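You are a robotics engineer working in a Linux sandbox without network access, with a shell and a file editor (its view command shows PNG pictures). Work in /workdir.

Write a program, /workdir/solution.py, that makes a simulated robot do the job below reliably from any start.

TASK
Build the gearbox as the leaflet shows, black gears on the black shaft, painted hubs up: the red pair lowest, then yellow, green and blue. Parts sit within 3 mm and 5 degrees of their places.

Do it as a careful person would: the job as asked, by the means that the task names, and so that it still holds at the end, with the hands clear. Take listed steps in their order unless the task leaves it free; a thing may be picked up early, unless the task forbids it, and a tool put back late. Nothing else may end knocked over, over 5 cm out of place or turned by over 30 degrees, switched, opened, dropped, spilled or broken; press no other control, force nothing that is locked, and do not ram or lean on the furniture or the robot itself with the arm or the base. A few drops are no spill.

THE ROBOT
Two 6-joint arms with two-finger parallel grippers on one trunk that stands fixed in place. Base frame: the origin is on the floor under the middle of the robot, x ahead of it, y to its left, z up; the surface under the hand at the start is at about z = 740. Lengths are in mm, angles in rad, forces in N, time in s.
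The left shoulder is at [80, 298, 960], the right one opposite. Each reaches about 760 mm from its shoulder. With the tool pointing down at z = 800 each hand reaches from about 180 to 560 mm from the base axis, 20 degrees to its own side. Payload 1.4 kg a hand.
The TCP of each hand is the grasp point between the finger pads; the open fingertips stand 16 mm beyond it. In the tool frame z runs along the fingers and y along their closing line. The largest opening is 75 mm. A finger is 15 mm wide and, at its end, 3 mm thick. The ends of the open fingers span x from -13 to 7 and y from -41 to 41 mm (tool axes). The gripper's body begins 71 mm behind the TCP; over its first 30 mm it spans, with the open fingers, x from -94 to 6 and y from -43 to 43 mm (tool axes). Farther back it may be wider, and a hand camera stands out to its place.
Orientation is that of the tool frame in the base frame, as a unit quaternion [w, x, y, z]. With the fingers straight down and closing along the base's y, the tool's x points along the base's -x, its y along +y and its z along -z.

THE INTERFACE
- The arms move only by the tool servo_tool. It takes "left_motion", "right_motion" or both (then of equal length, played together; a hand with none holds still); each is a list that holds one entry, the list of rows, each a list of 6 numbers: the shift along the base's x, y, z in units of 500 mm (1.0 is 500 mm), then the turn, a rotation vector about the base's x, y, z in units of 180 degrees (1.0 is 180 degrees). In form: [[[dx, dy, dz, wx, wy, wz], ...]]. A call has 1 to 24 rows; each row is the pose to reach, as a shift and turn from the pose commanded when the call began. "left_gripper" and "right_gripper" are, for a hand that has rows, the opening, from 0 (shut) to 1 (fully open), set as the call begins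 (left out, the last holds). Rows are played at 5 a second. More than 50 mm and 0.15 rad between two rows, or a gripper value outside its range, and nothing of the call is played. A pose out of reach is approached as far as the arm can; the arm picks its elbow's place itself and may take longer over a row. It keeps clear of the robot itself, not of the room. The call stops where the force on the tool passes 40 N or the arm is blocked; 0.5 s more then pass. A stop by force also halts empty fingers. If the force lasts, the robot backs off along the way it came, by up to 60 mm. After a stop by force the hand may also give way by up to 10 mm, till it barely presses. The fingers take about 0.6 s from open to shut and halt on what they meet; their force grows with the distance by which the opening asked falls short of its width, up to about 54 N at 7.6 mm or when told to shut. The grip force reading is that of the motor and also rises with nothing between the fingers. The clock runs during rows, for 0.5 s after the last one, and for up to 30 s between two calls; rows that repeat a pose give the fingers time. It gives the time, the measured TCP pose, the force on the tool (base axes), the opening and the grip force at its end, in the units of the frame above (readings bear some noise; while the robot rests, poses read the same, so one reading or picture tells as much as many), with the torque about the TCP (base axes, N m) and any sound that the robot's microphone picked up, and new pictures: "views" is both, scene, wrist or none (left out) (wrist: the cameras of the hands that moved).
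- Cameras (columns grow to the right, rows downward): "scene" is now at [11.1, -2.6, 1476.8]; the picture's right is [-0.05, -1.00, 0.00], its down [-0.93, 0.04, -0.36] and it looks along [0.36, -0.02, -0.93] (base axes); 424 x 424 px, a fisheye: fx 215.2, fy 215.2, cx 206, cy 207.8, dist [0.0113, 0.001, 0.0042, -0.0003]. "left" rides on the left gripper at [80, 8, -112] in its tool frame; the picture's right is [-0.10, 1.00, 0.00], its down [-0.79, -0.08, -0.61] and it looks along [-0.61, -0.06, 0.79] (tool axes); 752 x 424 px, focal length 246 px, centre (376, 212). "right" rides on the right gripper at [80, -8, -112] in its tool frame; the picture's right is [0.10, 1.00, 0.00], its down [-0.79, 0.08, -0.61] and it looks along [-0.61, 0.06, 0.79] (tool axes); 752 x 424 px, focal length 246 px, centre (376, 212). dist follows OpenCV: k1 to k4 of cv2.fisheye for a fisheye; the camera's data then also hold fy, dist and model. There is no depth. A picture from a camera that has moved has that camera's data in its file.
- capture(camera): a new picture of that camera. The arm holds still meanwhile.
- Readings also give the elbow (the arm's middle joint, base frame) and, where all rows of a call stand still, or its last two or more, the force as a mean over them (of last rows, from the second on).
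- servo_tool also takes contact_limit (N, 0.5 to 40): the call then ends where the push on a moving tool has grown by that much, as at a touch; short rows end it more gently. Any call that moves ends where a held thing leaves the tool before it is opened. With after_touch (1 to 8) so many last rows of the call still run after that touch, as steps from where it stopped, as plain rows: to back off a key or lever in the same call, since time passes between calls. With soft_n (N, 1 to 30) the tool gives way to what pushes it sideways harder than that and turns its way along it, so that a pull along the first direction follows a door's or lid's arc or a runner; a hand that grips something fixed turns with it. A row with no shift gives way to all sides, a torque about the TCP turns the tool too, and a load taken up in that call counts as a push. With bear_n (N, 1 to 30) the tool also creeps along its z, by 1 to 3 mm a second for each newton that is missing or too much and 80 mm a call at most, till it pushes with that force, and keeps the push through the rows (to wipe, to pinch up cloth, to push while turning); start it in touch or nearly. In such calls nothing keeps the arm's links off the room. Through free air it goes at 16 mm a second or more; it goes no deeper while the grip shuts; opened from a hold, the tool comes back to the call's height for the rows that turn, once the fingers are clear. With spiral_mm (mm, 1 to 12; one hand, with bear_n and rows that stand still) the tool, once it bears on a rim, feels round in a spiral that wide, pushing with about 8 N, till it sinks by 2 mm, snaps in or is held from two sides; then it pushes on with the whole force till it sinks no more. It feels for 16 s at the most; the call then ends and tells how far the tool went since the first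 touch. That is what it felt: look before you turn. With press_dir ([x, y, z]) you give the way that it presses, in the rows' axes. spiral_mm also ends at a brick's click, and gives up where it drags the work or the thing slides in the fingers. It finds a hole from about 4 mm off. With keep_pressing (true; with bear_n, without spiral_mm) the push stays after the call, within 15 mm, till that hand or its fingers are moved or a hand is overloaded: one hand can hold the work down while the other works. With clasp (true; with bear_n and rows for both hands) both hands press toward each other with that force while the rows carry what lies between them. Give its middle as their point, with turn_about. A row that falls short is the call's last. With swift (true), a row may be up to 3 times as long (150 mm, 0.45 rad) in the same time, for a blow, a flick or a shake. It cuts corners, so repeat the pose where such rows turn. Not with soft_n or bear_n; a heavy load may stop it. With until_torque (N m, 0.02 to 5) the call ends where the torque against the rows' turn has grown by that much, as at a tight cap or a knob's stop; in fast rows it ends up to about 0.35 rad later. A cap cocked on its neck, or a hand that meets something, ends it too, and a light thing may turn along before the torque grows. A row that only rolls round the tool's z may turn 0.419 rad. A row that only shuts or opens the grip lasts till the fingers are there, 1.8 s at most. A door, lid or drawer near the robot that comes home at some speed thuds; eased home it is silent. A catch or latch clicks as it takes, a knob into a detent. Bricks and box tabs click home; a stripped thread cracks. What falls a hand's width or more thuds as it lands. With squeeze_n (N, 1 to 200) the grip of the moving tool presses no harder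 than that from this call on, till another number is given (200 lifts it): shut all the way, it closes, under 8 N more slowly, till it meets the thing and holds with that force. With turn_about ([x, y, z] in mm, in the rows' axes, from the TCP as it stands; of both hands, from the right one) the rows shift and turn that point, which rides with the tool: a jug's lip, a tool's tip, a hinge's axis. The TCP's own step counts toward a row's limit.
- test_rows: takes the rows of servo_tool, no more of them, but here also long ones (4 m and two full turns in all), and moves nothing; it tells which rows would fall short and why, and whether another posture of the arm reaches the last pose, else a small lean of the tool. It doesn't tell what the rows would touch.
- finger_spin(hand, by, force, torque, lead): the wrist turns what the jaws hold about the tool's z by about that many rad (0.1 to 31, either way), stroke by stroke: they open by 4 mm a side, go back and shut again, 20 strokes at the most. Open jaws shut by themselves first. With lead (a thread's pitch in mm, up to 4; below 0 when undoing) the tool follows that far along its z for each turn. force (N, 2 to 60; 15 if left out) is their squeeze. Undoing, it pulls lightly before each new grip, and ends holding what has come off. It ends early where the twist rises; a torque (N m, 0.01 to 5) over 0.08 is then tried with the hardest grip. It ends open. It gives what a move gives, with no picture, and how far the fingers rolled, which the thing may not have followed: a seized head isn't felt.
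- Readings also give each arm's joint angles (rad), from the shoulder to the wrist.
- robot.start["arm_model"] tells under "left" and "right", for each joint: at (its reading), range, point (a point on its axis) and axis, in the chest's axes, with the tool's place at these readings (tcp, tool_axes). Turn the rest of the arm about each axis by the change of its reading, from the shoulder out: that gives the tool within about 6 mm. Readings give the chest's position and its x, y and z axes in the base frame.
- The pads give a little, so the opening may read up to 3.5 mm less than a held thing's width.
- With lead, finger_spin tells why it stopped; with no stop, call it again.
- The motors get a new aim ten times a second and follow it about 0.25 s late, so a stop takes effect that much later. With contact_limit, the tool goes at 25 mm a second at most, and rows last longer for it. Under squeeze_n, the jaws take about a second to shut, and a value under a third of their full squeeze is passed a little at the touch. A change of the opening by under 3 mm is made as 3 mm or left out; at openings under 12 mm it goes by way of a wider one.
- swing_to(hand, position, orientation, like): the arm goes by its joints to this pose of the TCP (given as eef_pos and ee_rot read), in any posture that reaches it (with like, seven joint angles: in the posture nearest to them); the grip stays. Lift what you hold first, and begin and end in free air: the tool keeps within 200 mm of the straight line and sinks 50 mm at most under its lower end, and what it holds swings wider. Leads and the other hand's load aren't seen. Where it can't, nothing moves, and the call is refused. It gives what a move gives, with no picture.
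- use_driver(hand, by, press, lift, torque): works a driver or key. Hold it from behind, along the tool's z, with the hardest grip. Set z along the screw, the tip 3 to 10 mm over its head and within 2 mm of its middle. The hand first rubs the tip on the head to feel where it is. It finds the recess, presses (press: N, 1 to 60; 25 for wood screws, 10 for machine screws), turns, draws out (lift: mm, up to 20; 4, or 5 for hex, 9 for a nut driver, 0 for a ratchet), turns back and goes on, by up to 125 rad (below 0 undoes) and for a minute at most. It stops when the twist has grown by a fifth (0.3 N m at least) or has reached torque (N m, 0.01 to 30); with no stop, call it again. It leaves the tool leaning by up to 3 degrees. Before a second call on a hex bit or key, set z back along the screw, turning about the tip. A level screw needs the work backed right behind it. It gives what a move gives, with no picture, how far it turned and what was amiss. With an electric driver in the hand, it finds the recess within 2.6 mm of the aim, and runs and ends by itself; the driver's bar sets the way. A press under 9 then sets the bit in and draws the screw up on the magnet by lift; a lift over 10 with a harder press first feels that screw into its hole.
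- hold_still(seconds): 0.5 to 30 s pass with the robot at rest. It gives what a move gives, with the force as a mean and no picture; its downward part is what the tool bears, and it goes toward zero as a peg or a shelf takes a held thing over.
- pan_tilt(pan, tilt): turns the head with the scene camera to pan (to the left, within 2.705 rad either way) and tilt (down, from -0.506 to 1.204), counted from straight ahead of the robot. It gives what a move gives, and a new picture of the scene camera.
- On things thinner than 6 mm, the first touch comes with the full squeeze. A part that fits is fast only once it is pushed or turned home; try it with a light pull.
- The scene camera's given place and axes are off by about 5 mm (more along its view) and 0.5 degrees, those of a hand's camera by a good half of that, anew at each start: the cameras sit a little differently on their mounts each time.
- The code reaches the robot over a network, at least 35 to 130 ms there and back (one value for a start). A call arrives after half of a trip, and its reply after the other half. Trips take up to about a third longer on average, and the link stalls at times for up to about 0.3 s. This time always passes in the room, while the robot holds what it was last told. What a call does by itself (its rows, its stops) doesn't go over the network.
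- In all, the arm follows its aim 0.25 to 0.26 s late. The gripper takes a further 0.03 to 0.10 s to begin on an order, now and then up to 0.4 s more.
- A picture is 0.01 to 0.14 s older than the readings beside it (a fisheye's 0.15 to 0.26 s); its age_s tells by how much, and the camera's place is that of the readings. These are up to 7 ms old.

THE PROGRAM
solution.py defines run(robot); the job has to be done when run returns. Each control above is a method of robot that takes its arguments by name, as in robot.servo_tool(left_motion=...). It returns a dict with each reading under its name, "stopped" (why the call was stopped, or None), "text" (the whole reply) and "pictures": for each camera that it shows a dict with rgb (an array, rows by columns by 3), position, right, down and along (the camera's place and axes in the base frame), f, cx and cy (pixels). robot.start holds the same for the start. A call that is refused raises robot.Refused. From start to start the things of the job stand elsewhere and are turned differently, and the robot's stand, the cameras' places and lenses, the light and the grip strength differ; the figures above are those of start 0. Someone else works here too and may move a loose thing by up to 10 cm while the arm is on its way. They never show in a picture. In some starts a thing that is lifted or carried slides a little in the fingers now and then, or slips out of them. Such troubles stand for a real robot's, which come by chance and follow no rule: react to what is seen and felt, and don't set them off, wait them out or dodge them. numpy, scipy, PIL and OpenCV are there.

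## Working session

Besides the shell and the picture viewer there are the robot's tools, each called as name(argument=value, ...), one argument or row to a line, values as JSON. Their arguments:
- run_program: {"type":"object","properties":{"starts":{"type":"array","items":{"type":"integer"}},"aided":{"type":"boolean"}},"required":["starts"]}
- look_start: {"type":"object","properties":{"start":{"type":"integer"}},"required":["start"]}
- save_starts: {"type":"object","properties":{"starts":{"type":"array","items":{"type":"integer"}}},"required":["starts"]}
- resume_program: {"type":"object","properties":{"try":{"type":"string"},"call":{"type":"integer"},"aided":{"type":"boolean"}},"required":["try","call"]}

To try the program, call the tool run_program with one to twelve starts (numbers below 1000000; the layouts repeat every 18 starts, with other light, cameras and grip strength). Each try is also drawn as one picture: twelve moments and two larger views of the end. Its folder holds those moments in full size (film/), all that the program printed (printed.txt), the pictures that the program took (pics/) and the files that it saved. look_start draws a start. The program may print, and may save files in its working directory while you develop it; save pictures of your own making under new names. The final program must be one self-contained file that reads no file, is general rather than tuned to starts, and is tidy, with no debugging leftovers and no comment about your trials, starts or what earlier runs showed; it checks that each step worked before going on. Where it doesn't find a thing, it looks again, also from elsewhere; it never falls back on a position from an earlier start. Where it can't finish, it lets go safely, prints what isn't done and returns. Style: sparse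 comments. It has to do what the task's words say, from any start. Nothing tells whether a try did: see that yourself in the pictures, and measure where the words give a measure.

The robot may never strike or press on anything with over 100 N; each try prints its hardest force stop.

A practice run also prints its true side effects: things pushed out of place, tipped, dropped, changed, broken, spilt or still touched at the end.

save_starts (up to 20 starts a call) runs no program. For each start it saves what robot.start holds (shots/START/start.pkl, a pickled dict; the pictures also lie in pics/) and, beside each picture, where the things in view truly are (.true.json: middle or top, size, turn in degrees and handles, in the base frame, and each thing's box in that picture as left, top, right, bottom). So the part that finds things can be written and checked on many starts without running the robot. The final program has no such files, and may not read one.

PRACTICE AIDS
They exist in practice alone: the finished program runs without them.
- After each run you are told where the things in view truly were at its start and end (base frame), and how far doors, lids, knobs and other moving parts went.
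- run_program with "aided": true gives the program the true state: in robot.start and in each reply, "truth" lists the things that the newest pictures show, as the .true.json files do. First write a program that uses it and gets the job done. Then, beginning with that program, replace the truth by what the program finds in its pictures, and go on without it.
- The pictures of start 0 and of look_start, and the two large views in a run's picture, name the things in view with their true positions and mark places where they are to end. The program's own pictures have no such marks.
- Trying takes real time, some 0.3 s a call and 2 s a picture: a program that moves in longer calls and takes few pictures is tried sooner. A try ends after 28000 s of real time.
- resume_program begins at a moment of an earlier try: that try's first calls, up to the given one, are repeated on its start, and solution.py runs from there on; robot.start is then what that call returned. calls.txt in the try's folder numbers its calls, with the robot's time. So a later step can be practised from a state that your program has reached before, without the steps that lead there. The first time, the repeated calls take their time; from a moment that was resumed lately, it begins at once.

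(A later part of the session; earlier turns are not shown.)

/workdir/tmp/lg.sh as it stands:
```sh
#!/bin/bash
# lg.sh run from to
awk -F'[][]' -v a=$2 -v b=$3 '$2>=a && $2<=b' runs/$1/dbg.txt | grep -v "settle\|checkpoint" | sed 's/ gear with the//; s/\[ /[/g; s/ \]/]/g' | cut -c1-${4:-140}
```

```bash
cd /workdir; cat dev/job.py
```

```text
import numpy as np
from kin import *
from vision import *
from arm import *
from parts import *
from detect import *
from plan import *
from harness import STATE  # DBG

SHAFT_FOOT, BEARING_FOOT, DRUM_FOOT, DOWEL_FOOT = 14.0, 24.0, 14.3, 81.0
BEARING_TOP = BEARING_FOOT + BEARING.height
# Parts that come in holders; each is taken to be there only if it shows there.
HOLDERS = [(MAIN_SHAFT, pose([HOLDER_X, HOLDER_Y, 0])), (OUTPUT_SHAFT, pose([HOLDER_X, -HOLDER_Y, 0])), (WASHER, pose([HOLDER_X, PEG_Y, 8])),
           (WASHER, pose([HOLDER_X, -PEG_Y, 8])), (PLATE, pose([-60, 330, 9], about(UP, np.pi / 2)))]
PARKED = np.array([-0.55, 0.1, 1.75, 1.35, 1.57, 0.0])
# The direction, in the tool frame, of the strip that a hand's camera sees below the fingers.
SIGHT = unit([-0.28, 0, 0.96])
LOOKOUTS = [(-140, 120, -0.3), (-140, 350, 0.3), (80, 360, -0.3), (80, 150, 0.35)]


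class Step:
    """One part's place: where its foot ends, at what height it engages, and how far it may slide down by itself."""

    def __init__(self, kind, x, y, z, entry, slide=0.0, onto=None):
        self.kind, self.at, self.depth, self.slide, self.onto = kind, pose([x, y, z]), entry - z, slide, onto
        self.part = None

    def places(self):
        """The poses at which the part may be let go, and their costs."""
        lifts = np.array([h for h in (0, 2, 4, 7, 12, 20, 30, 42) if h <= self.slide], float)
        return shifted(self.at @ self.kind.spins, lifts[:, None, None] * UP).reshape(-1, 4, 4), np.repeat(0.03 * lifts, len(self.kind.spins))


def leaflet_steps():
    steps = [Step(BEARING, 0, s * SEAT_Y, BEARING_FOOT, SEAT_TOP, 2.5) for s in (1, -1)]
    shafts = [Step(kind, 0, s * SEAT_Y, SHAFT_FOOT, BEARING_TOP) for kind, s in ((MAIN_SHAFT, 1), (OUTPUT_SHAFT, -1))]
    steps += shafts
    for level, pair in enumerate([*zip(BLACK_GEARS, SILVER_GEARS), (WASHER, WASHER)]):
        z = BEARING_TOP + 13 * level
        for kind, shaft_step in zip(pair, shafts):
            top = SHAFT_FOOT + shaft_step.kind.height
            steps.append(Step(kind, *shaft_step.at[:2, 3], z, top, max(top - z - 16, 6), shaft_step))
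    steps.append(Step(DRUM, BOSS_X, 0, DRUM_FOOT, BOSS_TOP))
    steps += [Step(DOWEL, 0, s * PILLAR_Y, DOWEL_FOOT, PILLAR_TOP, 2) for s in (1, -1)]
    return steps + [Step(PLATE, 0, 0, PILLAR_TOP, SHAFT_FOOT + MAIN_SHAFT.height)]


class Failed(Exception):
    """A move did not work; the job looks again and retries."""


def must(stopped):
    if stopped:
        raise Failed(stopped.split(';')[0])


class Cell:
    """The arms, what is known to lie around them, and safe ways to move and look."""

    def __init__(self, robot):
        self.robot = robot
        self.arms = [Arm(robot, name, robot.start) for name in SIDE]
        self.parts, self.leaflet = [], pose([165, -55, TABLE])
        self.held, self.holder, self.in_hand = None, None, np.eye(4)

    def solids(self, but=None):
        return fixture_solids() + [s for part in self.parts if part is not but for s in part.solids()]

    def around(self, but):
        return np.concatenate([fixture_posts(), *[part.posts() for part in self.parts if part is not but]]), self.leaflet

    def finder(self, views, but=None):
        hulls = [hull for part in self.parts if part is not but for hull in part_hulls(part)]
        return Finder(views, [*fixture_hulls(), leaflet_hull(self.leaflet), *hulls], self.solids(but))

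    def look(self, arm):
        if arm.name not in arm.reply.get('pictures', {}):
            arm.grip(None, 1, views='wrist')
        if self.held:
            self.held.at = self.holder.hand() @ self.in_hand
        view = arm.make_view(arm.reply['pictures'][arm.name], self.solids())
        keep_view(view)  # DBG
        return view

    def carried_points(self, arm):
        points = hand_points(arm.width)
        return np.r_[points, carry(self.in_hand, self.held.outline())] if self.held and arm is self.holder else points

    def aloft(self, arm, hand):
        """The pose above this one at which the hand and its load clear everything."""
        low = carry(hand, self.carried_points(arm))[:, 2].min()
        return arm.within_reach(shifted(hand, UP * max(SAFE_HEIGHT - low, 0)))

    def rise(self, arm):
        above = self.aloft(arm, arm.hand())
        if above[2, 3] > arm.hand()[2, 3] + 4:
            must(arm.line(above, rest=0))

    def sweep(self, arm, q, **options):
        path, points = np.linspace(arm.q, q, 25)[1:], self.carried_points(arm)
        for _ in range(40):
            x = carry(arm.hand(path), points)
            low = (x[..., 2].min(1) < SAFE_HEIGHT - 6) | (ground_gap(x, self.leaflet).min(1) < 20)
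            if not low[:-1].any():
                break
            path[:-1, 1] -= 0.01 * low[:-1]
        must(arm.follow(path, step=36, **options))

    def park(self, arm):
        if np.abs(arm.q - PARKED).max() > 0.1:
            self.rise(arm)
            self.sweep(arm, PARKED, rest=0)

    def swing(self, arm, hand, **options):
        """Rises clear of everything and goes by the joints to a pose that is clear too."""
        self.park(self.arms[arm is self.arms[0]])
        self.rise(arm)
        arm.anchor()
        self.sweep(arm, arm.joints(hand), **options)

    def travel(self, arm, hand, **options):
        above = self.aloft(arm, hand)
        if above[2, 3] < hand[2, 3] + 4:
            self.swing(arm, above, **options)
        else:
            self.swing(arm, above, rest=0)
            must(arm.line(arm.within_reach(hand), **options))

    def view_pose(self, arm, point, turn, distance):
        """A hand pose, clear of everything, from which the camera sees this point."""
        to = carry(arm.board, np.array([point], float))[0] - [60, 300 * arm.side, 0]
        turns = inverse(arm.board)[:3, :3] @ tool_rot(np.arctan2(to[1], to[0]) + turn, np.radians(np.arange(-10, 60, 5)))
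        hands = pose(point - turns @ (distance * SIGHT + arm.mount[:3, 3]), turns)
        return self.aloft(arm, hands[np.argmax(np.minimum(arm.room(hands), 0.13))])

    def look_at(self, arm, point, turn):
        self.swing(arm, self.view_pose(arm, point, turn, 280), views='wrist', opening=FULL_OPENING)
        return self.look(arm)

    def look_around(self, point):
        arm = self.arms[int(carry(self.arms[0].board, point[None])[0, 1] < 0)]
        return [self.look_at(arm, point + LEFT * arm.side * y, -0.003 * arm.side * y) for y in (-90, 10, 110)]

    def survey(self, arm, shift=0):
        return [self.look_at(arm, [x + shift, arm.side * (y + shift), 0], arm.side * turn * (-1 if shift else 1)) for x, y, turn in LOOKOUTS]

    def find_board(self):
        for arm in self.arms:
            must(arm.follow(np.linspace(arm.q, PARKED, 10)[1:], opening=FULL_OPENING, rest=0))
        for pan in (0.0, 0.3, -0.3):
            board, quality = find_board(self.robot.pan_tilt(pan=pan, tilt=1.0)['pictures']['scene'])
            if quality > 0.5:
                for arm in self.arms:
                    arm.board = board
                return
        raise Failed('the board is not in sight')

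    def calibrate(self, arm):
        shots, views = [], []
        for turn, distance in ((0.3 * arm.side, 330), (-0.4 * arm.side, 300)):
            self.swing(arm, self.view_pose(arm, [0, 0, 20], turn, distance), views='wrist')
            shots.append(arm.reply)
        arm.fit_mount([(reply['pictures'][arm.name], reply[arm.name + '_gripper_width']) for reply in shots])
        for reply in shots:
            arm.read(reply)
            views.append(self.look(arm))
        return views


class Job(Cell):
    def __init__(self, robot):
        super().__init__(robot)
        self.steps, self.decoys = leaflet_steps(), []
        self.random, self.mishaps, self.trouble = np.random.default_rng(0), 0, None

    def missing(self):
        kinds = [step.kind for step in self.steps]
        for part in self.parts:
            kinds.remove(part.kind)
        return kinds

    def allowed(self, x):
        ok = (x[..., 0] > ZONE[0]) & (x[..., 0] < ZONE[1]) & (np.abs(x[..., 1]) < ZONE[2])
        for spot in self.decoys:
            ok &= np.linalg.norm(x[..., :2] - spot[:2], axis=-1) > 8
        return ok

    def take_stock(self):
        self.find_board()
        views = [view for arm in self.arms[::-1] for view in self.calibrate(arm) + self.survey(arm)]
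        self.leaflet = Finder(views, fixture_hulls()).leaflet()
        finder = self.finder(views)
        self.parts = [Part(kind, at, 0.4) for kind, at in HOLDERS if finder.polish(kind, at, 0.4)[0] > 0.15]
        self.parts += self.finder(views).find(self.missing(), self.allowed, 0.1)

    def review(self, views, least):
        """Drops the loose parts that new views no longer show, and finds those that are missing."""
        for part in [part for part in self.parts if not part.fitted]:
            finder = self.finder(views, part)
            if finder.score(part.kind, part.at[None])[1][0] > 0.8 and finder.polish(part.kind, part.at, part.vague)[0] < 0:
                log('gone', part.kind.name, part.centre)  # DBG
                self.parts.remove(part)
        self.parts += self.finder(views).find(self.missing(), self.allowed, least)

    def seek(self, kind, near=None, floor=0.0):
        """Looks for a missing part: first where it was last, then everywhere, then everywhere from other sides."""
        views = [] if near is None else self.look_around(near * [1, 1, 0])
        for least, shift in ((0.3, None), (0.18, 0), (0.08, 35)):
            if shift is not None:
                views = views[-8:] + [view for arm in self.arms for view in self.survey(arm, shift)]
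            if views:
                self.review(views, max(least, floor))
            if kind not in self.missing():
                return True
        return False

    def study(self, part):
        """Finds a loose part anew in views of its own, all round the place where it was thought to be."""
        kind, centre = part.kind, part.centre
        finder = self.finder(self.look_around(centre), part)
        merit, share, at = finder.polish(kind, part.at, part.vague)
        log('   believed', merit, share, Part(kind, at).centre, Part(kind, at).tilt)  # DBG
        if kind is PLATE or part.tilt > 5 or (merit < 0.7 and (share < 0.6 or merit < 0.2)):
            other = finder.search(kind, lambda x: self.allowed(x) & (np.linalg.norm(x[..., :2] - centre[:2], axis=-1) < 125), centre[:2])
            log('   search', other[0], Part(kind, other[1]).centre, Part(kind, other[1]).tilt, *STATE['families'])  # DBG
            if other[0] > merit + (0.25 if part.vague < 1 else -0.1):
                (merit, at), part.vague = other, 2.5
        part.at, part.studied, part.doubted = finder.drum_ends(at) if kind is DRUM else at, True, False
        part.vague = min(part.vague, 1.5 if merit > 0.4 else 2.5)
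        truth_of(part, 'studied')  # DBG
        if merit < 0.1:
            self.parts.remove(part)
            self.decoys.append(centre)
            raise Failed(f'the {kind.name} is not where it was seen')

    def sight(self, part, view):
        """Refines a loose part's pose in a close view; it fails if the part does not show there."""
        finder = self.finder([view], part)
        merit, share, at = finder.polish(part.kind, part.at, part.vague)
        log('   sight', merit, 'share', share, 'seen', finder.score(part.kind, at[None])[1][0], Part(part.kind, at).centre - part.centre)  # DBG
        if share < 0.5 and merit < (-0.35 if part.studied else 0.0) and finder.score(part.kind, at[None])[1][0] > 0.15:
            raise Failed(f'the {part.kind.name} has moved')
        if share > 0.58 or merit > 0.2:
            part.at = at

    def pick(self, part, move):
        arm, part.at, part.doubted = move.arm, move.start, True
        self.swing(arm, self.aloft(arm, part.at @ move.tool), views='wrist', opening=open_to(move.width))
        self.sight(part, self.look(arm))
        must(arm.line(arm.within_reach(shifted(part.at @ move.tool, UP * 35)), views='wrist'))
        self.sight(part, self.look(arm))
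        goal = part.at @ move.tool
        if part.kind is WASHER and part.at[2, 3] < ground_level(part.centre[None])[0] + 2:
            goal = shifted(goal, -UP * (1 + ground_gap(carry(goal, hand_points(arm.width)), self.leaflet).min()))
        back = unit(UP - goal[:3, 1] * goal[2, 1])
        must(arm.line(shifted(goal, back * 12), step=12))
        if not arm.settle(goal, PAD, 1.3, back * 9):
            raise Failed(f'the fingers did not get round the {part.kind.name}')
        arm.grip(0, 6)
        log('gripped', arm.width, move.width, pose_gap(arm.hand(), goal)[:3])  # DBG
        truth_of(part, 'at grip')  # DBG
        if abs(arm.width - move.width + 1) > 4:
            arm.grip(open_to(move.width))
            raise Failed(f'the fingers missed the {part.kind.name}')
        self.held, self.holder, self.in_hand = part, arm, inverse(arm.hand()) @ part.at
        part.vague, part.studied = 5.0 if part.tilt > 60 else part.vague if part.kind.long else 2.5, False
        self.in_hand[1, 3] -= (self.in_hand @ move.tool @ np.r_[PAD, 1])[1]
        must(arm.line(shifted(arm.hand(), back * 25), step=8, rest=0))

    def held_pose(self):
        return self.holder.hand() @ self.in_hand

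    def measure_held(self, view):
        """Finds how the part really sits in the fingers: how far it has slid down, then the rest."""
        part, solids, tries = self.held, self.solids(self.held), []
        overlap = carry(view.hand @ self.in_hand, part.outline())[:, 2].max() - carry(view.hand, hand_points(0))[:, 2].min()
        slides = np.arange(-8 if part.vague > 3 else -1.5, np.clip(overlap + 1.5, 0.1, 16.1), 0.5)
        for swivel in (0, -0.08, 0.08, -0.16, 0.16, -0.24, 0.24) if part.kind is PLATE else (0,):
            part.at = view.hand @ pose(PAD, about(LEFT, swivel)) @ pose(-PAD) @ self.in_hand
            scores = slide_scores(part, view, slides, solids) + 0.08 * np.exp(-0.5 * slides ** 2) * (swivel == 0) - 0.004 * slides
            tries.append((scores.max(), shifted(part.at, -UP * slides[scores.argmax()])))
        (score, rough), expected = max(tries, key=lambda t: t[0]), view.hand @ self.in_hand
        slid = score > 0.3 and np.linalg.norm(pose_gap(rough, expected) / [3, 3, 2.5, 0.05, 0.05, 0.05]) > 1
        part.at = rough = rough if slid else expected
        closing, depth = view.hand[:3, 1], min(part.vague, 1.2 if slid or part.kind.long else 2.5)
        axes = np.kron(np.eye(2), np.c_[unit(np.cross(closing, rough[:3, 2])), closing, rough[:3, 2]])
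        spread = doubt([depth, 0.5, 2 if part.vague > 3 else 0.8], [1, 0.2, 0.01] if part.kind.long else [1, 1.5, 1])
        share = fit_part(part, [view], axes @ spread @ axes.T, solids, (4, 3, 2, 1.5), held=True)
        log('in hand', max(t[0] for t in tries), 'tilt', part.tilt, 'slid', (view.hand @ self.in_hand)[2, 3] - rough[2, 3], 'share', share, pose_gap(part.at, rough)[:3], np.degrees(pose_gap(part.at, rough)[3:]))  # DBG
        part.at = part.at if share > 0.3 else rough
        self.in_hand, part.vague = inverse(view.hand) @ part.at, min(part.vague, 2.5)
        truth_of(part, 'in hand')  # DBG

    def best_place(self, places, extra, rise=25):
        arm = self.holder
        cost, hands = best_hands(arm, places, extra, inverse(self.in_hand)[None], np.array([arm.width + 6]), self.around(self.held), rise)
        return cost[0], hands[0] @ self.in_hand

    def let_go(self, **options):
        arm, self.held = self.holder, None
        arm.grip(arm.width + 8)
        must(arm.line(arm.within_reach(shifted(arm.hand(), UP * 45)), step=12, **options))

    def set_down(self, end, rest):
        arm, part = self.holder, self.held
        self.travel(arm, shifted(end, UP * 25) @ inverse(self.in_hand), views='wrist')
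        view = self.look(arm)
        if rest[2, 2] > 0.9:
            self.measure_held(view)
        arm.line(shifted(end, UP * 6) @ inverse(self.in_hand), step=10)
        arm.line(shifted(end, -UP * 2) @ inverse(self.in_hand), step=3, free=False, contact_limit=10)
        log('set down', self.held_pose()[:3, 3], end[:3, 3])  # DBG
        part.at, part.vague, part.doubted = rest, 2.5, min(rest[2, 2], end[2, 2]) < 0.99 or part.kind is DRUM
        self.let_go(rest=0)

    def put_aside(self):
        """Sets the held part down at a free spot, in whatever way the grasp allows."""
        part, posts = self.held, self.around(self.held)[0]
        ways = []
        for rest, slanting in stations(part.kind, self.holder.board, posts, False):
            places = np.r_[rest, slanting]
            cost, end = self.best_place(places, falls(places) + 2 - 2 * abs(rest[0, 2, 2]))
            ways.append((cost, end if np.isfinite(cost) else rest[0], rest[0]))
        cost, end, rest = min(ways, key=lambda way: way[0])
        if not np.isfinite(cost):
            end = pose(rest[:3, 3], self.held_pose()[:3, :3])
            end[2, 3] -= carry(end @ inverse(self.in_hand), self.carried_points(self.holder))[:, 2].min()
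        self.set_down(end, rest)

    def insert(self, step, end, farther):
        """One try at bringing the held part into its place, aiming so much farther from the camera.

        Tells whether it is in far enough to be let go.
        """
        arm = self.holder
        entry = shifted(end, UP * (step.at[2, 3] + step.depth - end[2, 3]))
        self.travel(arm, shifted(entry, UP * 22) @ inverse(self.in_hand), views='wrist')
        view, planned = self.look(arm), self.in_hand
        self.measure_held(view)
        if np.linalg.norm(pose_gap(self.in_hand, planned) / [4, 4, 4, 0.12, 0.12, 0.12]) > 1:
            return False
        if step.onto:
            spindle = Part(step.onto.kind, step.onto.at)
            if fit_part(spindle, [view], doubt([0.5, 0.5, 0.3], [0.8, 0.8, 0.01]), self.solids(step.onto.part)) > 0.15:
                step.onto.part.at, entry[:2, 3] = spindle.at, carry(spindle.at, UP[None] * spindle.kind.height)[0, :2]
            log('shaft top', entry[:2, 3])  # DBG
        entry = shifted(entry, farther * unit((entry[:3, 3] - view.eye) * [1, 1, 0]))
        tool = inverse(self.in_hand)
        if not arm.settle(shifted(entry, UP * 3) @ tool, self.in_hand[:3, 3], 0.8):
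            return False
        first = shifted(entry, -UP * min(6, entry[2, 3] - end[2, 3] + 2))
        stopped = arm.line(first @ tool, step=2, free=False)
        log('entered', bool(stopped), self.held_pose()[:3, 3], arm.reply[arm.name + '_force'])  # DBG
        if stopped or self.held_pose()[2, 3] > entry[2, 3] - 2.5:
            arm.grip(None, 3, bear_n=10, spiral_mm=4, press_dir=[0, 0, -1])
            log('spiral', self.held_pose()[:3, 3], arm.reply[arm.name + '_force'])  # DBG
        if self.on_line(entry) and self.held_pose()[2, 3] < entry[2, 3] - 1.5 and self.push_home(step, end, entry):
            return True
        self.held.vague = 3.5
        must(arm.line(shifted(arm.hand(), UP * (entry[2, 3] + 15 - self.held_pose()[2, 3])), step=8, rest=0, free=False))
        return False

    def on_line(self, place):
        return np.linalg.norm(self.held_pose()[:2, 3] - place[:2, 3]) < 8

    def push_home(self, step, end, entry):
        """Lowers the held part until it is in far enough; one that cannot slide on by itself, until it is felt to sit."""
        enough = end[2, 3] + 2.5 if step.onto is None else entry[2, 3] - 7
        for beyond in (0 if step.onto else 4, 9, 15):
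            stopped = self.holder.line(shifted(end, -UP * beyond) @ inverse(self.in_hand), step=4, free=False, contact_limit=14)
            foot = self.held_pose()[:3, 3]
            log('down', bool(stopped), foot, 'end', end[2, 3], self.holder.reply[self.holder.name + '_force'])  # DBG
            if not self.holding():
                raise Failed(f'the {step.kind.name} slipped out')
            jammed = self.holder.reply[self.holder.name + '_force'][2] > 19 and foot[2] > enough
            if jammed or not self.on_line(end):
                return False
            if foot[2] < enough and (step.slide or stopped or foot[2] > end[2, 3] - beyond + 1.5):
                break
        return foot[2] < enough

    def fit(self, step, end):
        arm, part = self.holder, self.held
        for farther in (0, -1.5, -4, 2.5, -6.5, 0):
            if self.insert(step, end, farther):
                break
            cost, end = self.best_place(*step.places(), step.depth + 10)
            if not np.isfinite(cost):
                raise Failed(f'the {part.kind.name} has shifted in the fingers')
        else:
            raise Failed(f'the {part.kind.name} did not go in')
        part.at, part.fitted, step.part = step.at, True, part
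        self.let_go(views='wrist')
        self.check(step, [self.look(arm)])

    def rests_at(self, step, views):
        """How well the fitted part shows on its way in, and how far above its place."""
        part, best = step.part, (-1.0, 0.0)
        play = 0.7 + 0.02 * step.at[2, 3] * bool(step.onto)
        for lift in np.arange(0, step.depth + 3, 4.0):
            part.at = shifted(step.at, UP * lift)
            share = fit_part(part, views, doubt([play, play, 1.5], [1, 1, 1]), self.solids(part), (2 + 2 * play, 3, 2, 1.5))
            best = max(best, ((share + clarity(part, views, self.solids(part))) / 2 - 0.15 * (lift > 0), part.at[2, 3] - step.at[2, 3]))
            if best[0] > 0.6:
                break
        part.at = step.at
        filled = min(hole_brightness(step.at[:3, 3] + UP * step.depth, views) / 0.48, 1) if part.kind is DOWEL else 1
        log('placed', *best, filled)  # DBG
        truth_of(part, 'placed')  # DBG
        return best[0] * filled ** 2, best[1]

    def check(self, step, views):
        """Makes sure by sight that the part sits in its place; if not, it counts as loose again."""
        part = step.part
        sure, lift = self.rests_at(step, views)
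        if sure < 0.5 or lift > 2:
            sure, lift = self.rests_at(step, self.look_around(part.centre))
        if sure > 0.35 and lift > 2.5:
            part.at, part.vague, part.fitted, step.part = shifted(step.at, UP * lift), 0.4, False, None
            part.studied, part.doubted = True, False
            raise Failed(f'the {part.kind.name} is not all the way down')
        if sure < 0.4:
            self.parts.remove(part)
            if self.seek(part.kind, floor=0.45) or sure < 0.28:
                step.part = None
                raise Failed(f'the {part.kind.name} is not in its place')
            self.parts.append(part)
            print(f'The {part.kind.name} shows only faintly in its place, but nowhere else.')

    def holding(self):
        return self.held is not None and self.holder.width > 3

    def recover(self):
        """After a failed move: finds a part that has fallen, or sets down one that is still held."""
        if self.held:
            self.holder.grip(None, 3)
        if self.holding():
            self.put_aside()
        elif self.held:
            part, near, self.held = self.held, self.held_pose()[:3, 3], None
            self.parts.remove(part)
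            self.decoys = []
            self.seek(part.kind, near)

    def loose(self, kind):
        return [part for part in self.parts if part.kind is kind and not part.fitted]

    def advance(self, step):
        """Makes one move toward finishing the step."""
        if not self.loose(step.kind) and not self.seek(step.kind):
            self.decoys = []
            raise Failed(f'no {step.kind.name} is in sight')
        for part in sorted(self.loose(step.kind), key=lambda p: np.linalg.norm(p.centre - 5 * step.at[:3, 3])):
            log('=====', step.kind.name, part.centre, part.tilt)  # DBG
            if part.doubted:
                self.study(part)
            move = plan_move(self.arms, part, step, self.around(part), lambda n: self.random.random(n) * 0.5 * max(self.mishaps - 1, 0))
            if move:
                self.pick(part, move)
                return self.fit(step, move.end) if move.rest is None else self.set_down(move.end, move.rest)
            part.doubted = True
        raise Failed(f'no {step.kind.name} can be taken')

    def attempt(self, *actions):
        """Tells whether the actions ran through."""
        try:
            for action in actions:
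                action()
            return True
        except (Failed, self.robot.Refused) as trouble:
            log('FAILED', trouble)  # DBG
            print('Setback:', trouble)
            self.mishaps, self.trouble = self.mishaps + 1, trouble
            return False

    def build(self):
        if not self.parts and not any(self.attempt(self.take_stock) for _ in range(3)):
            return
        checkpoint(self)  # DBG
        for step in self.steps:
            self.mishaps, self.decoys = 0, []
            for _ in range(16):
                if not step.part and self.mishaps < 9:
                    self.attempt(self.recover, lambda: self.advance(step))
                    checkpoint(self)  # DBG
            if not step.part:
                return

    def finish(self):
        undone = [step.kind.name for step in self.steps if not step.part]
        print(f'Not fitted ({self.trouble}): ' + ', '.join(undone) if undone else 'The gearbox is built.')
        for _ in range(3):
            if self.holding():
                self.attempt(self.put_aside)
        for arm in self.arms:
            if not any(self.attempt(lambda: self.park(arm)) for _ in range(3)):
                print(f'The {arm.name} arm could not be parked: {self.trouble}')


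def run(robot):
    cv2.setNumThreads(1)
    job = Job(robot)
    try:
        job.build()
    except (ArithmeticError, LookupError, ValueError) as error:
        job.trouble = error
    job.finish()
```

```bash
cd /workdir; grep -n "=====\|FAILED" runs/029_start67/dbg.txt | cut -c1-150 | head -40; echo; grep -n "=====\|FAILED" runs/029_start68/dbg.txt | cut -c1-150 | head -40; cat tmp/pv.py
```

```text
17:[16] ===== ball bearing [ 2.02 184.27 4.99] 0.16
34:[36] ===== ball bearing [ -57.24 -151.28 5.33] 0.05
53:[59] ===== black shaft [105. 150. 50.] 0.00
99:[146] FAILED the black shaft is not in its place
102:[167] ===== black shaft [-16.87 40.83 16.7 ] 90.00
124:[214] FAILED the black shaft is not in its place
126:[234] FAILED no black shaft is in sight
128:[254] FAILED no black shaft is in sight
130:[274] FAILED no black shaft is in sight
132:[294] FAILED no black shaft is in sight
134:[314] FAILED no black shaft is in sight
136:[334] FAILED no black shaft is in sight
138:[354] FAILED no black shaft is in sight

17:[16] ===== ball bearing [ -3.05 271.37 5.23] 0.06
37:[38] ===== ball bearing [-167.34 -112.99 5.03] 0.01
55:[59] ===== black shaft [105. 150. 50.] 0.00
73:[81] ===== silver shaft [ 105. -150. 47.] 0.00
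99:[134] ===== black gear with the red hub [-125.25 267.32 6.71] 0.01
117:[152] ===== silver gear with the red hub [-194.87 -207.37 1.65] 18.94
131:[170] ===== silver gear with the red hub [-138. -348. 6.5] 0.00
152:[195] FAILED the silver gear with the red hub is not all the way down
154:[195] ===== silver gear with the red hub [ 0. -21. 55.13] 0.00
176:[221] FAILED the silver gear with the red hub is not all the way down
178:[221] ===== silver gear with the red hub [ 0. -21. 55.45] 0.00
200:[247] FAILED the silver gear with the red hub is not all the way down
202:[247] ===== silver gear with the red hub [ 0. -21. 55.46] 0.00
224:[273] FAILED the silver gear with the red hub is not all the way down
226:[273] ===== silver gear with the red hub [ 0. -21. 55.28] 0.00
249:[299] FAILED the silver gear with the red hub is not all the way down
251:[299] ===== silver gear with the red hub [ 0. -21. 54.8] 0.00
273:[345] FAILED the silver gear with the red hub is not in its place
276:[365] ===== silver gear with the red hub [-174.38 380.59 29.12] 88.34
280:[369] FAILED the silver gear with the red hub is not where it was seen
282:[388] FAILED no silver gear with the red hub is in sight
285:[408] ===== silver gear with the red hub [-174.41 385.86 29.35] 87.45
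289:[412] FAILED the silver gear with the red hub is not where it was seen
# pv.py scale cols x0 x1 y0 y1 run:call ...   (upright crops)
import sys; sys.path.insert(0,'/workdir/tmp')
from ds import *
sc=float(sys.argv[1]);cols=int(sys.argv[2]);x0,x1,y0,y1=map(int,sys.argv[3:7]);ims=[]
for a in sys.argv[7:]:
    if ':' in a: run,a=a.split(':')
    f=picmap(run)[int(a)]
    im=cv2.imread(f)[::-1,::-1][y0:y1,x0:x1]; im=(255*(im/255)**.7).astype(np.uint8)
    ims.append(cv2.resize(im,None,fx=sc,fy=sc,interpolation=cv2.INTER_CUBIC if sc>1 else cv2.INTER_AREA))
while len(ims)%cols: ims.append(ims[0]*0)
cv2.imwrite('/workdir/tmp/a.png',np.vstack([np.hstack(ims[i:i+cols]) for i in range(0,len(ims),cols)]))
```

```bash
cd /workdir; sh tmp/lg.sh 029_start67 16 215 190; echo ------; sh tmp/lg.sh 029_start68 59 135 190
```

```text
[16] found silver green hub 1.23 [12.05 -140.12 6.39] 0.04
[16] found silver yellow hub 1.17 [-115.21 9.83 6.15] 0.00
[16] found silver red hub 1.11 [19.21 -342.09 7.09] 0.03
[16] found silver blue hub 1.00 [-75.44 -233.32 7.4] 0.02
[16] found ball bearing 1.07 [2.02 184.27 4.99] 0.16
[16] found ball bearing 1.07 [-57.24 -151.28 5.33] 0.05
[16] found black red hub 1.04 [53.1 193.19 6.32] 0.05
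[16] found black green hub 0.87 [-61.03 147.28 6.79] 0.03
[16] found shift drum 0.73 [-165.36 -248.04 44.77] 0.14
[16] found black yellow hub 0.74 [121.11 306.28 6.5] 0.05
[16] found black blue hub 0.69 [-187.91 255.51 2.74] 33.11
[16] found dowel pin 0.85 [-38.8 -361.12 10.69] 0.03
[16] found dowel pin 0.64 [-142.23 111.18 11.] 0.01
[16] ===== ball bearing [2.02 184.27 4.99] 0.16
[16] plan right cost 3.47 pick 0.11 pitch 35.00 width 35.00 own 1.60 via None
[19] sight 1.22 share 0.89 seen 1.21 [-0.15 0.05 0.17]
[20] sight 0.87 share 0.79 seen 1.28 [-0.06 -0.44 -0.]
[25] gripped 32.70 35.00 [-0.5 0.14 -0.74]
[25] truth at grip [1.2 1.1 0.4] [2]
[29] in hand 0.66 tilt 0.53 slid 0.00 share 0.60 [1.23 0.8 0.16] [0.2 0.17 -0.]
[29] truth in hand [0.9 -0.2 0.1] [2]
[33] entered False [-0.22 20.78 25.03] [-1.6, -1.9, 7.2]
[34] down False [0.24 20.78 24.81] end 26.00 [-5.4, -4.2, 6.5]
[36] placed 0.79 -0.44 1
[36] truth placed [0. 0. -1.] [0]
[36] ===== ball bearing [-57.24 -151.28 5.33] 0.05
[36] plan right cost 0.29 pick 0.01 pitch 10.00 width 35.00 own 0.10 via None
[38] sight 1.23 share 0.90 seen 1.25 [0.05 -0.23 -0.13]
[39] sight 1.23 share 0.90 seen 1.44 [-0.27 0.16 0.02]
[44] gripped 33.60 35.00 [0.28 0.27 0.88]
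[44] truth at grip [0.5 0.3 0.3] [0]
[48] in hand 0.77 tilt 0.09 slid 0.00 share 0.86 [0.16 0.33 -0.04] [0.28 -0.36 -0.]
[48] truth in hand [1. 0.7 1.1] [0]
[56] entered False [-0.19 -21.69 26.45] [0.0, -0.9, 1.0]
[57] down False [-0.48 -21.83 23.54] end 26.00 [-0.1, 0.6, 5.0]
[59] placed 0.74 -0.13 1
[59] truth placed [0. 0. -1.] [0]
[59] ===== black shaft [105. 150. 50.] 0.00
[59] plan left cost 1.44 pick 0.18 pitch 40.00 width 15.00 own 0.56 via None
[62] sight 0.46 share 0.48 seen 0.37 [0.06 -0.09 0.18]
[63] sight 0.54 share 0.51 seen 0.33 [-0.06 -0.27 -0.08]
[68] gripped 13.70 15.00 [0.26 -0.55 2.95]
[68] truth at grip [-0. -0.6 0.4] [0]
[72] view 22 left share 0.82 [-5.38 5.2 -7.07] [1.21 1.53 0.13]
[72] in hand 0.18 tilt 3.49 slid 0.00 share 0.46 [0.75 0.8 0.22] [0.86 -0.72 -0.07]
[72] truth in hand [-3.4 3.3 -17.6] [8]
[80] entered False [-1.36 21.4 29.29] [-3.1, 3.4, -0.1]
[81] down False [16.16 8.66 25.28] end 14.00 [0.3, 0.4, 6.2]
[85] view 23 left share 0.80 [1.62 -2.2 3.02] [-0.32 -0.49 0.12]
[85] in hand 0.22 tilt 1.20 slid 0.00 share 0.46 [-0.43 -0.6 0.19] [-0.38 0.33 -0.01]
[85] truth in hand [-13.1 11.7 -15.] [22]
[93] entered False [-2.11 21.96 29.51] [0.8, -0.2, -0.3]
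[94] down False [8.29 13.2 19.56] end 14.00 [-0.3, -0.7, 2.9]
[98] in hand 0.33 tilt 1.32 slid -4.50 share 0.40 [-0.22 -0.64 -0.24] [-0.41 0.35 0.01]
[98] truth in hand [-20.2 17. -14.2] [36]
[101] in hand 0.35 tilt 0.75 slid 0.00 share 0.43 [0.28 -0.3 0.11] [-0.04 0.02 0.]
[101] truth in hand [-20.6 17.5 -14.7] [36]
[105] entered False [5.73 15.7 31.8] [1.3, -0.7, 0.0]
[106] down False [9.82 11.82 17.28] end 14.00 [1.5, -0.5, 3.3]
[110] in hand 0.33 tilt 0.99 slid 0.00 share 0.39 [0.29 -0.04 0.09] [0.08 -0.08 -0.]
[110] truth in hand [-24.1 19.7 -11.] [43]
[118] entered False [-4.75 25.84 30.8] [-1.0, 0.9, -0.5]
[119] down False [0.44 20.6 12.41] end 14.00 [-2.3, 1.9, 1.5]
[121] placed 0.09 0.24 1
[121] truth placed [-35. 28. -23.5] [89]
[125] placed 0.17 0.09 1
[125] truth placed [-35. 28. -23.5] [89]
[146] FAILED the black shaft is not in its place
[167] found black shaft 0.09 [-16.87 40.83 16.7] 90.00
[167] ===== black shaft [-16.87 40.83 16.7] 90.00
[170] believed 0.26 0.22 [-16.87 40.83 16.7] 90.00
[170] search 0.51 [-22.6 55.09 16.7] 90.00 0:0.21/0.15 90:0.51/0.22
[170] truth studied [-12.4 -6.1 23.8] [89]
[170] plan right cost 2.16 pick 0.29 pitch 65.00 width 15.00 own 0.76 via None
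[171] sight 0.07 share 0.19 seen 0.30 [0. 0. 0.]
[172] sight 0.26 share 0.08 seen 0.37 [0. 0. 0.]
[175] gripped 11.80 15.00 [1.17 -0.92 0.87]
[175] truth at grip [-1.4 1.9 25.8] [87]
[179] in hand 0.17 tilt 1.90 slid 0.00 share 0.35 [0.48 -1.01 -0.25] [-1.35 -0.77 0.02]
[179] truth in hand [-21.9 -13.4 3.3] [176]
[187] entered False [-0.93 22.04 28.83] [-0.4, -0.1, -0.1]
[188] down False [5.29 24.28 16.16] end 14.00 [-0.8, 0.0, -0.5]
[190] placed 0.02 -0.00 1
[190] truth placed [30. -25. -33.5] [100]
[194] placed 0.20 -0.63 1
[194] truth placed [30. -25. -33.5] [100]
[214] FAILED the black shaft is not in its place
------
[59] placed 0.74 -0.44 1
[59] truth placed [0. 0. -1.] [0]
[59] ===== black shaft [105. 150. 50.] 0.00
[59] plan left cost 1.34 pick 0.11 pitch 35.00 width 15.00 own 0.56 via None
[62] sight 0.69 share 0.55 seen 0.73 [0.06 -0.03 0.09]
[63] sight 0.80 share 0.61 seen 0.83 [0.06 -0.13 0.16]
[66] gripped 13.70 15.00 [0.17 -0.1 -0.47]
[66] truth at grip [-0.1 0.2 -0.7] [0]
[70] in hand 0.64 tilt 0.74 slid 0.00 share 0.51 [-0.09 -0.11 -1.01] [-0.21 0.12 0.]
[70] truth in hand [-0.2 0.1 -0.5] [1]
[78] entered False [-0.12 20.5 28.3] [0.9, -0.2, -1.5]
[79] down False [0.57 20.08 12.98] end 14.00 [-1.1, -0.5, 8.7]
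[81] placed 0.68 -0.00 1
[81] truth placed [0. 0. -0.5] [0]
[81] ===== silver shaft [105. -150. 47.] 0.00
[81] plan right cost 1.22 pick 0.11 pitch 35.00 width 15.00 own 0.50 via None
[83] sight 0.48 share 0.68 seen 0.30 [0.2 -0.16 0.21]
[84] sight 0.50 share 0.76 seen 0.20 [0.06 -0.1 -0.11]
[87] gripped 13.70 15.00 [0.36 0.06 -0.06]
[87] truth at grip [-0.3 0.3 -0.6] [0]
[91] in hand 0.37 tilt 0.68 slid 0.00 share 0.55 [0.23 -0.37 0.01] [-0.46 -0.25 0.]
[91] truth in hand [-1.3 -2.1 -18.3] [1]
[97] in hand 0.38 tilt 1.26 slid 15.00 share 0.52 [0.16 -0.33 -0.32] [-0.27 -0.16 0.01]
[97] truth in hand [-14.7 -8.5 0.] [22]
[100] in hand 0.52 tilt 0.65 slid 0.00 share 0.46 [0.15 -0.3 -0.16] [-0.25 -0.14 0.]
[100] truth in hand [-14.7 -9.1 0.2] [21]
[108] entered False [-4.57 -23.2 29.4] [0.3, -0.2, 0.4]
[109] down False [-0.82 -20.76 11.82] end 14.00 [-2.7, -1.8, 2.8]
[111] placed 0.30 -0.25 1
[111] truth placed [-3. -2. -19.5] [90]
[114] placed 0.31 -0.30 1
[114] truth placed [-3. -2. -19.5] [90]
[134] ===== black red hub [-125.25 267.32 6.71] 0.01
[134] plan left cost 0.51 pick 0.08 pitch 30.00 width 25.00 own 0.02 via None
```

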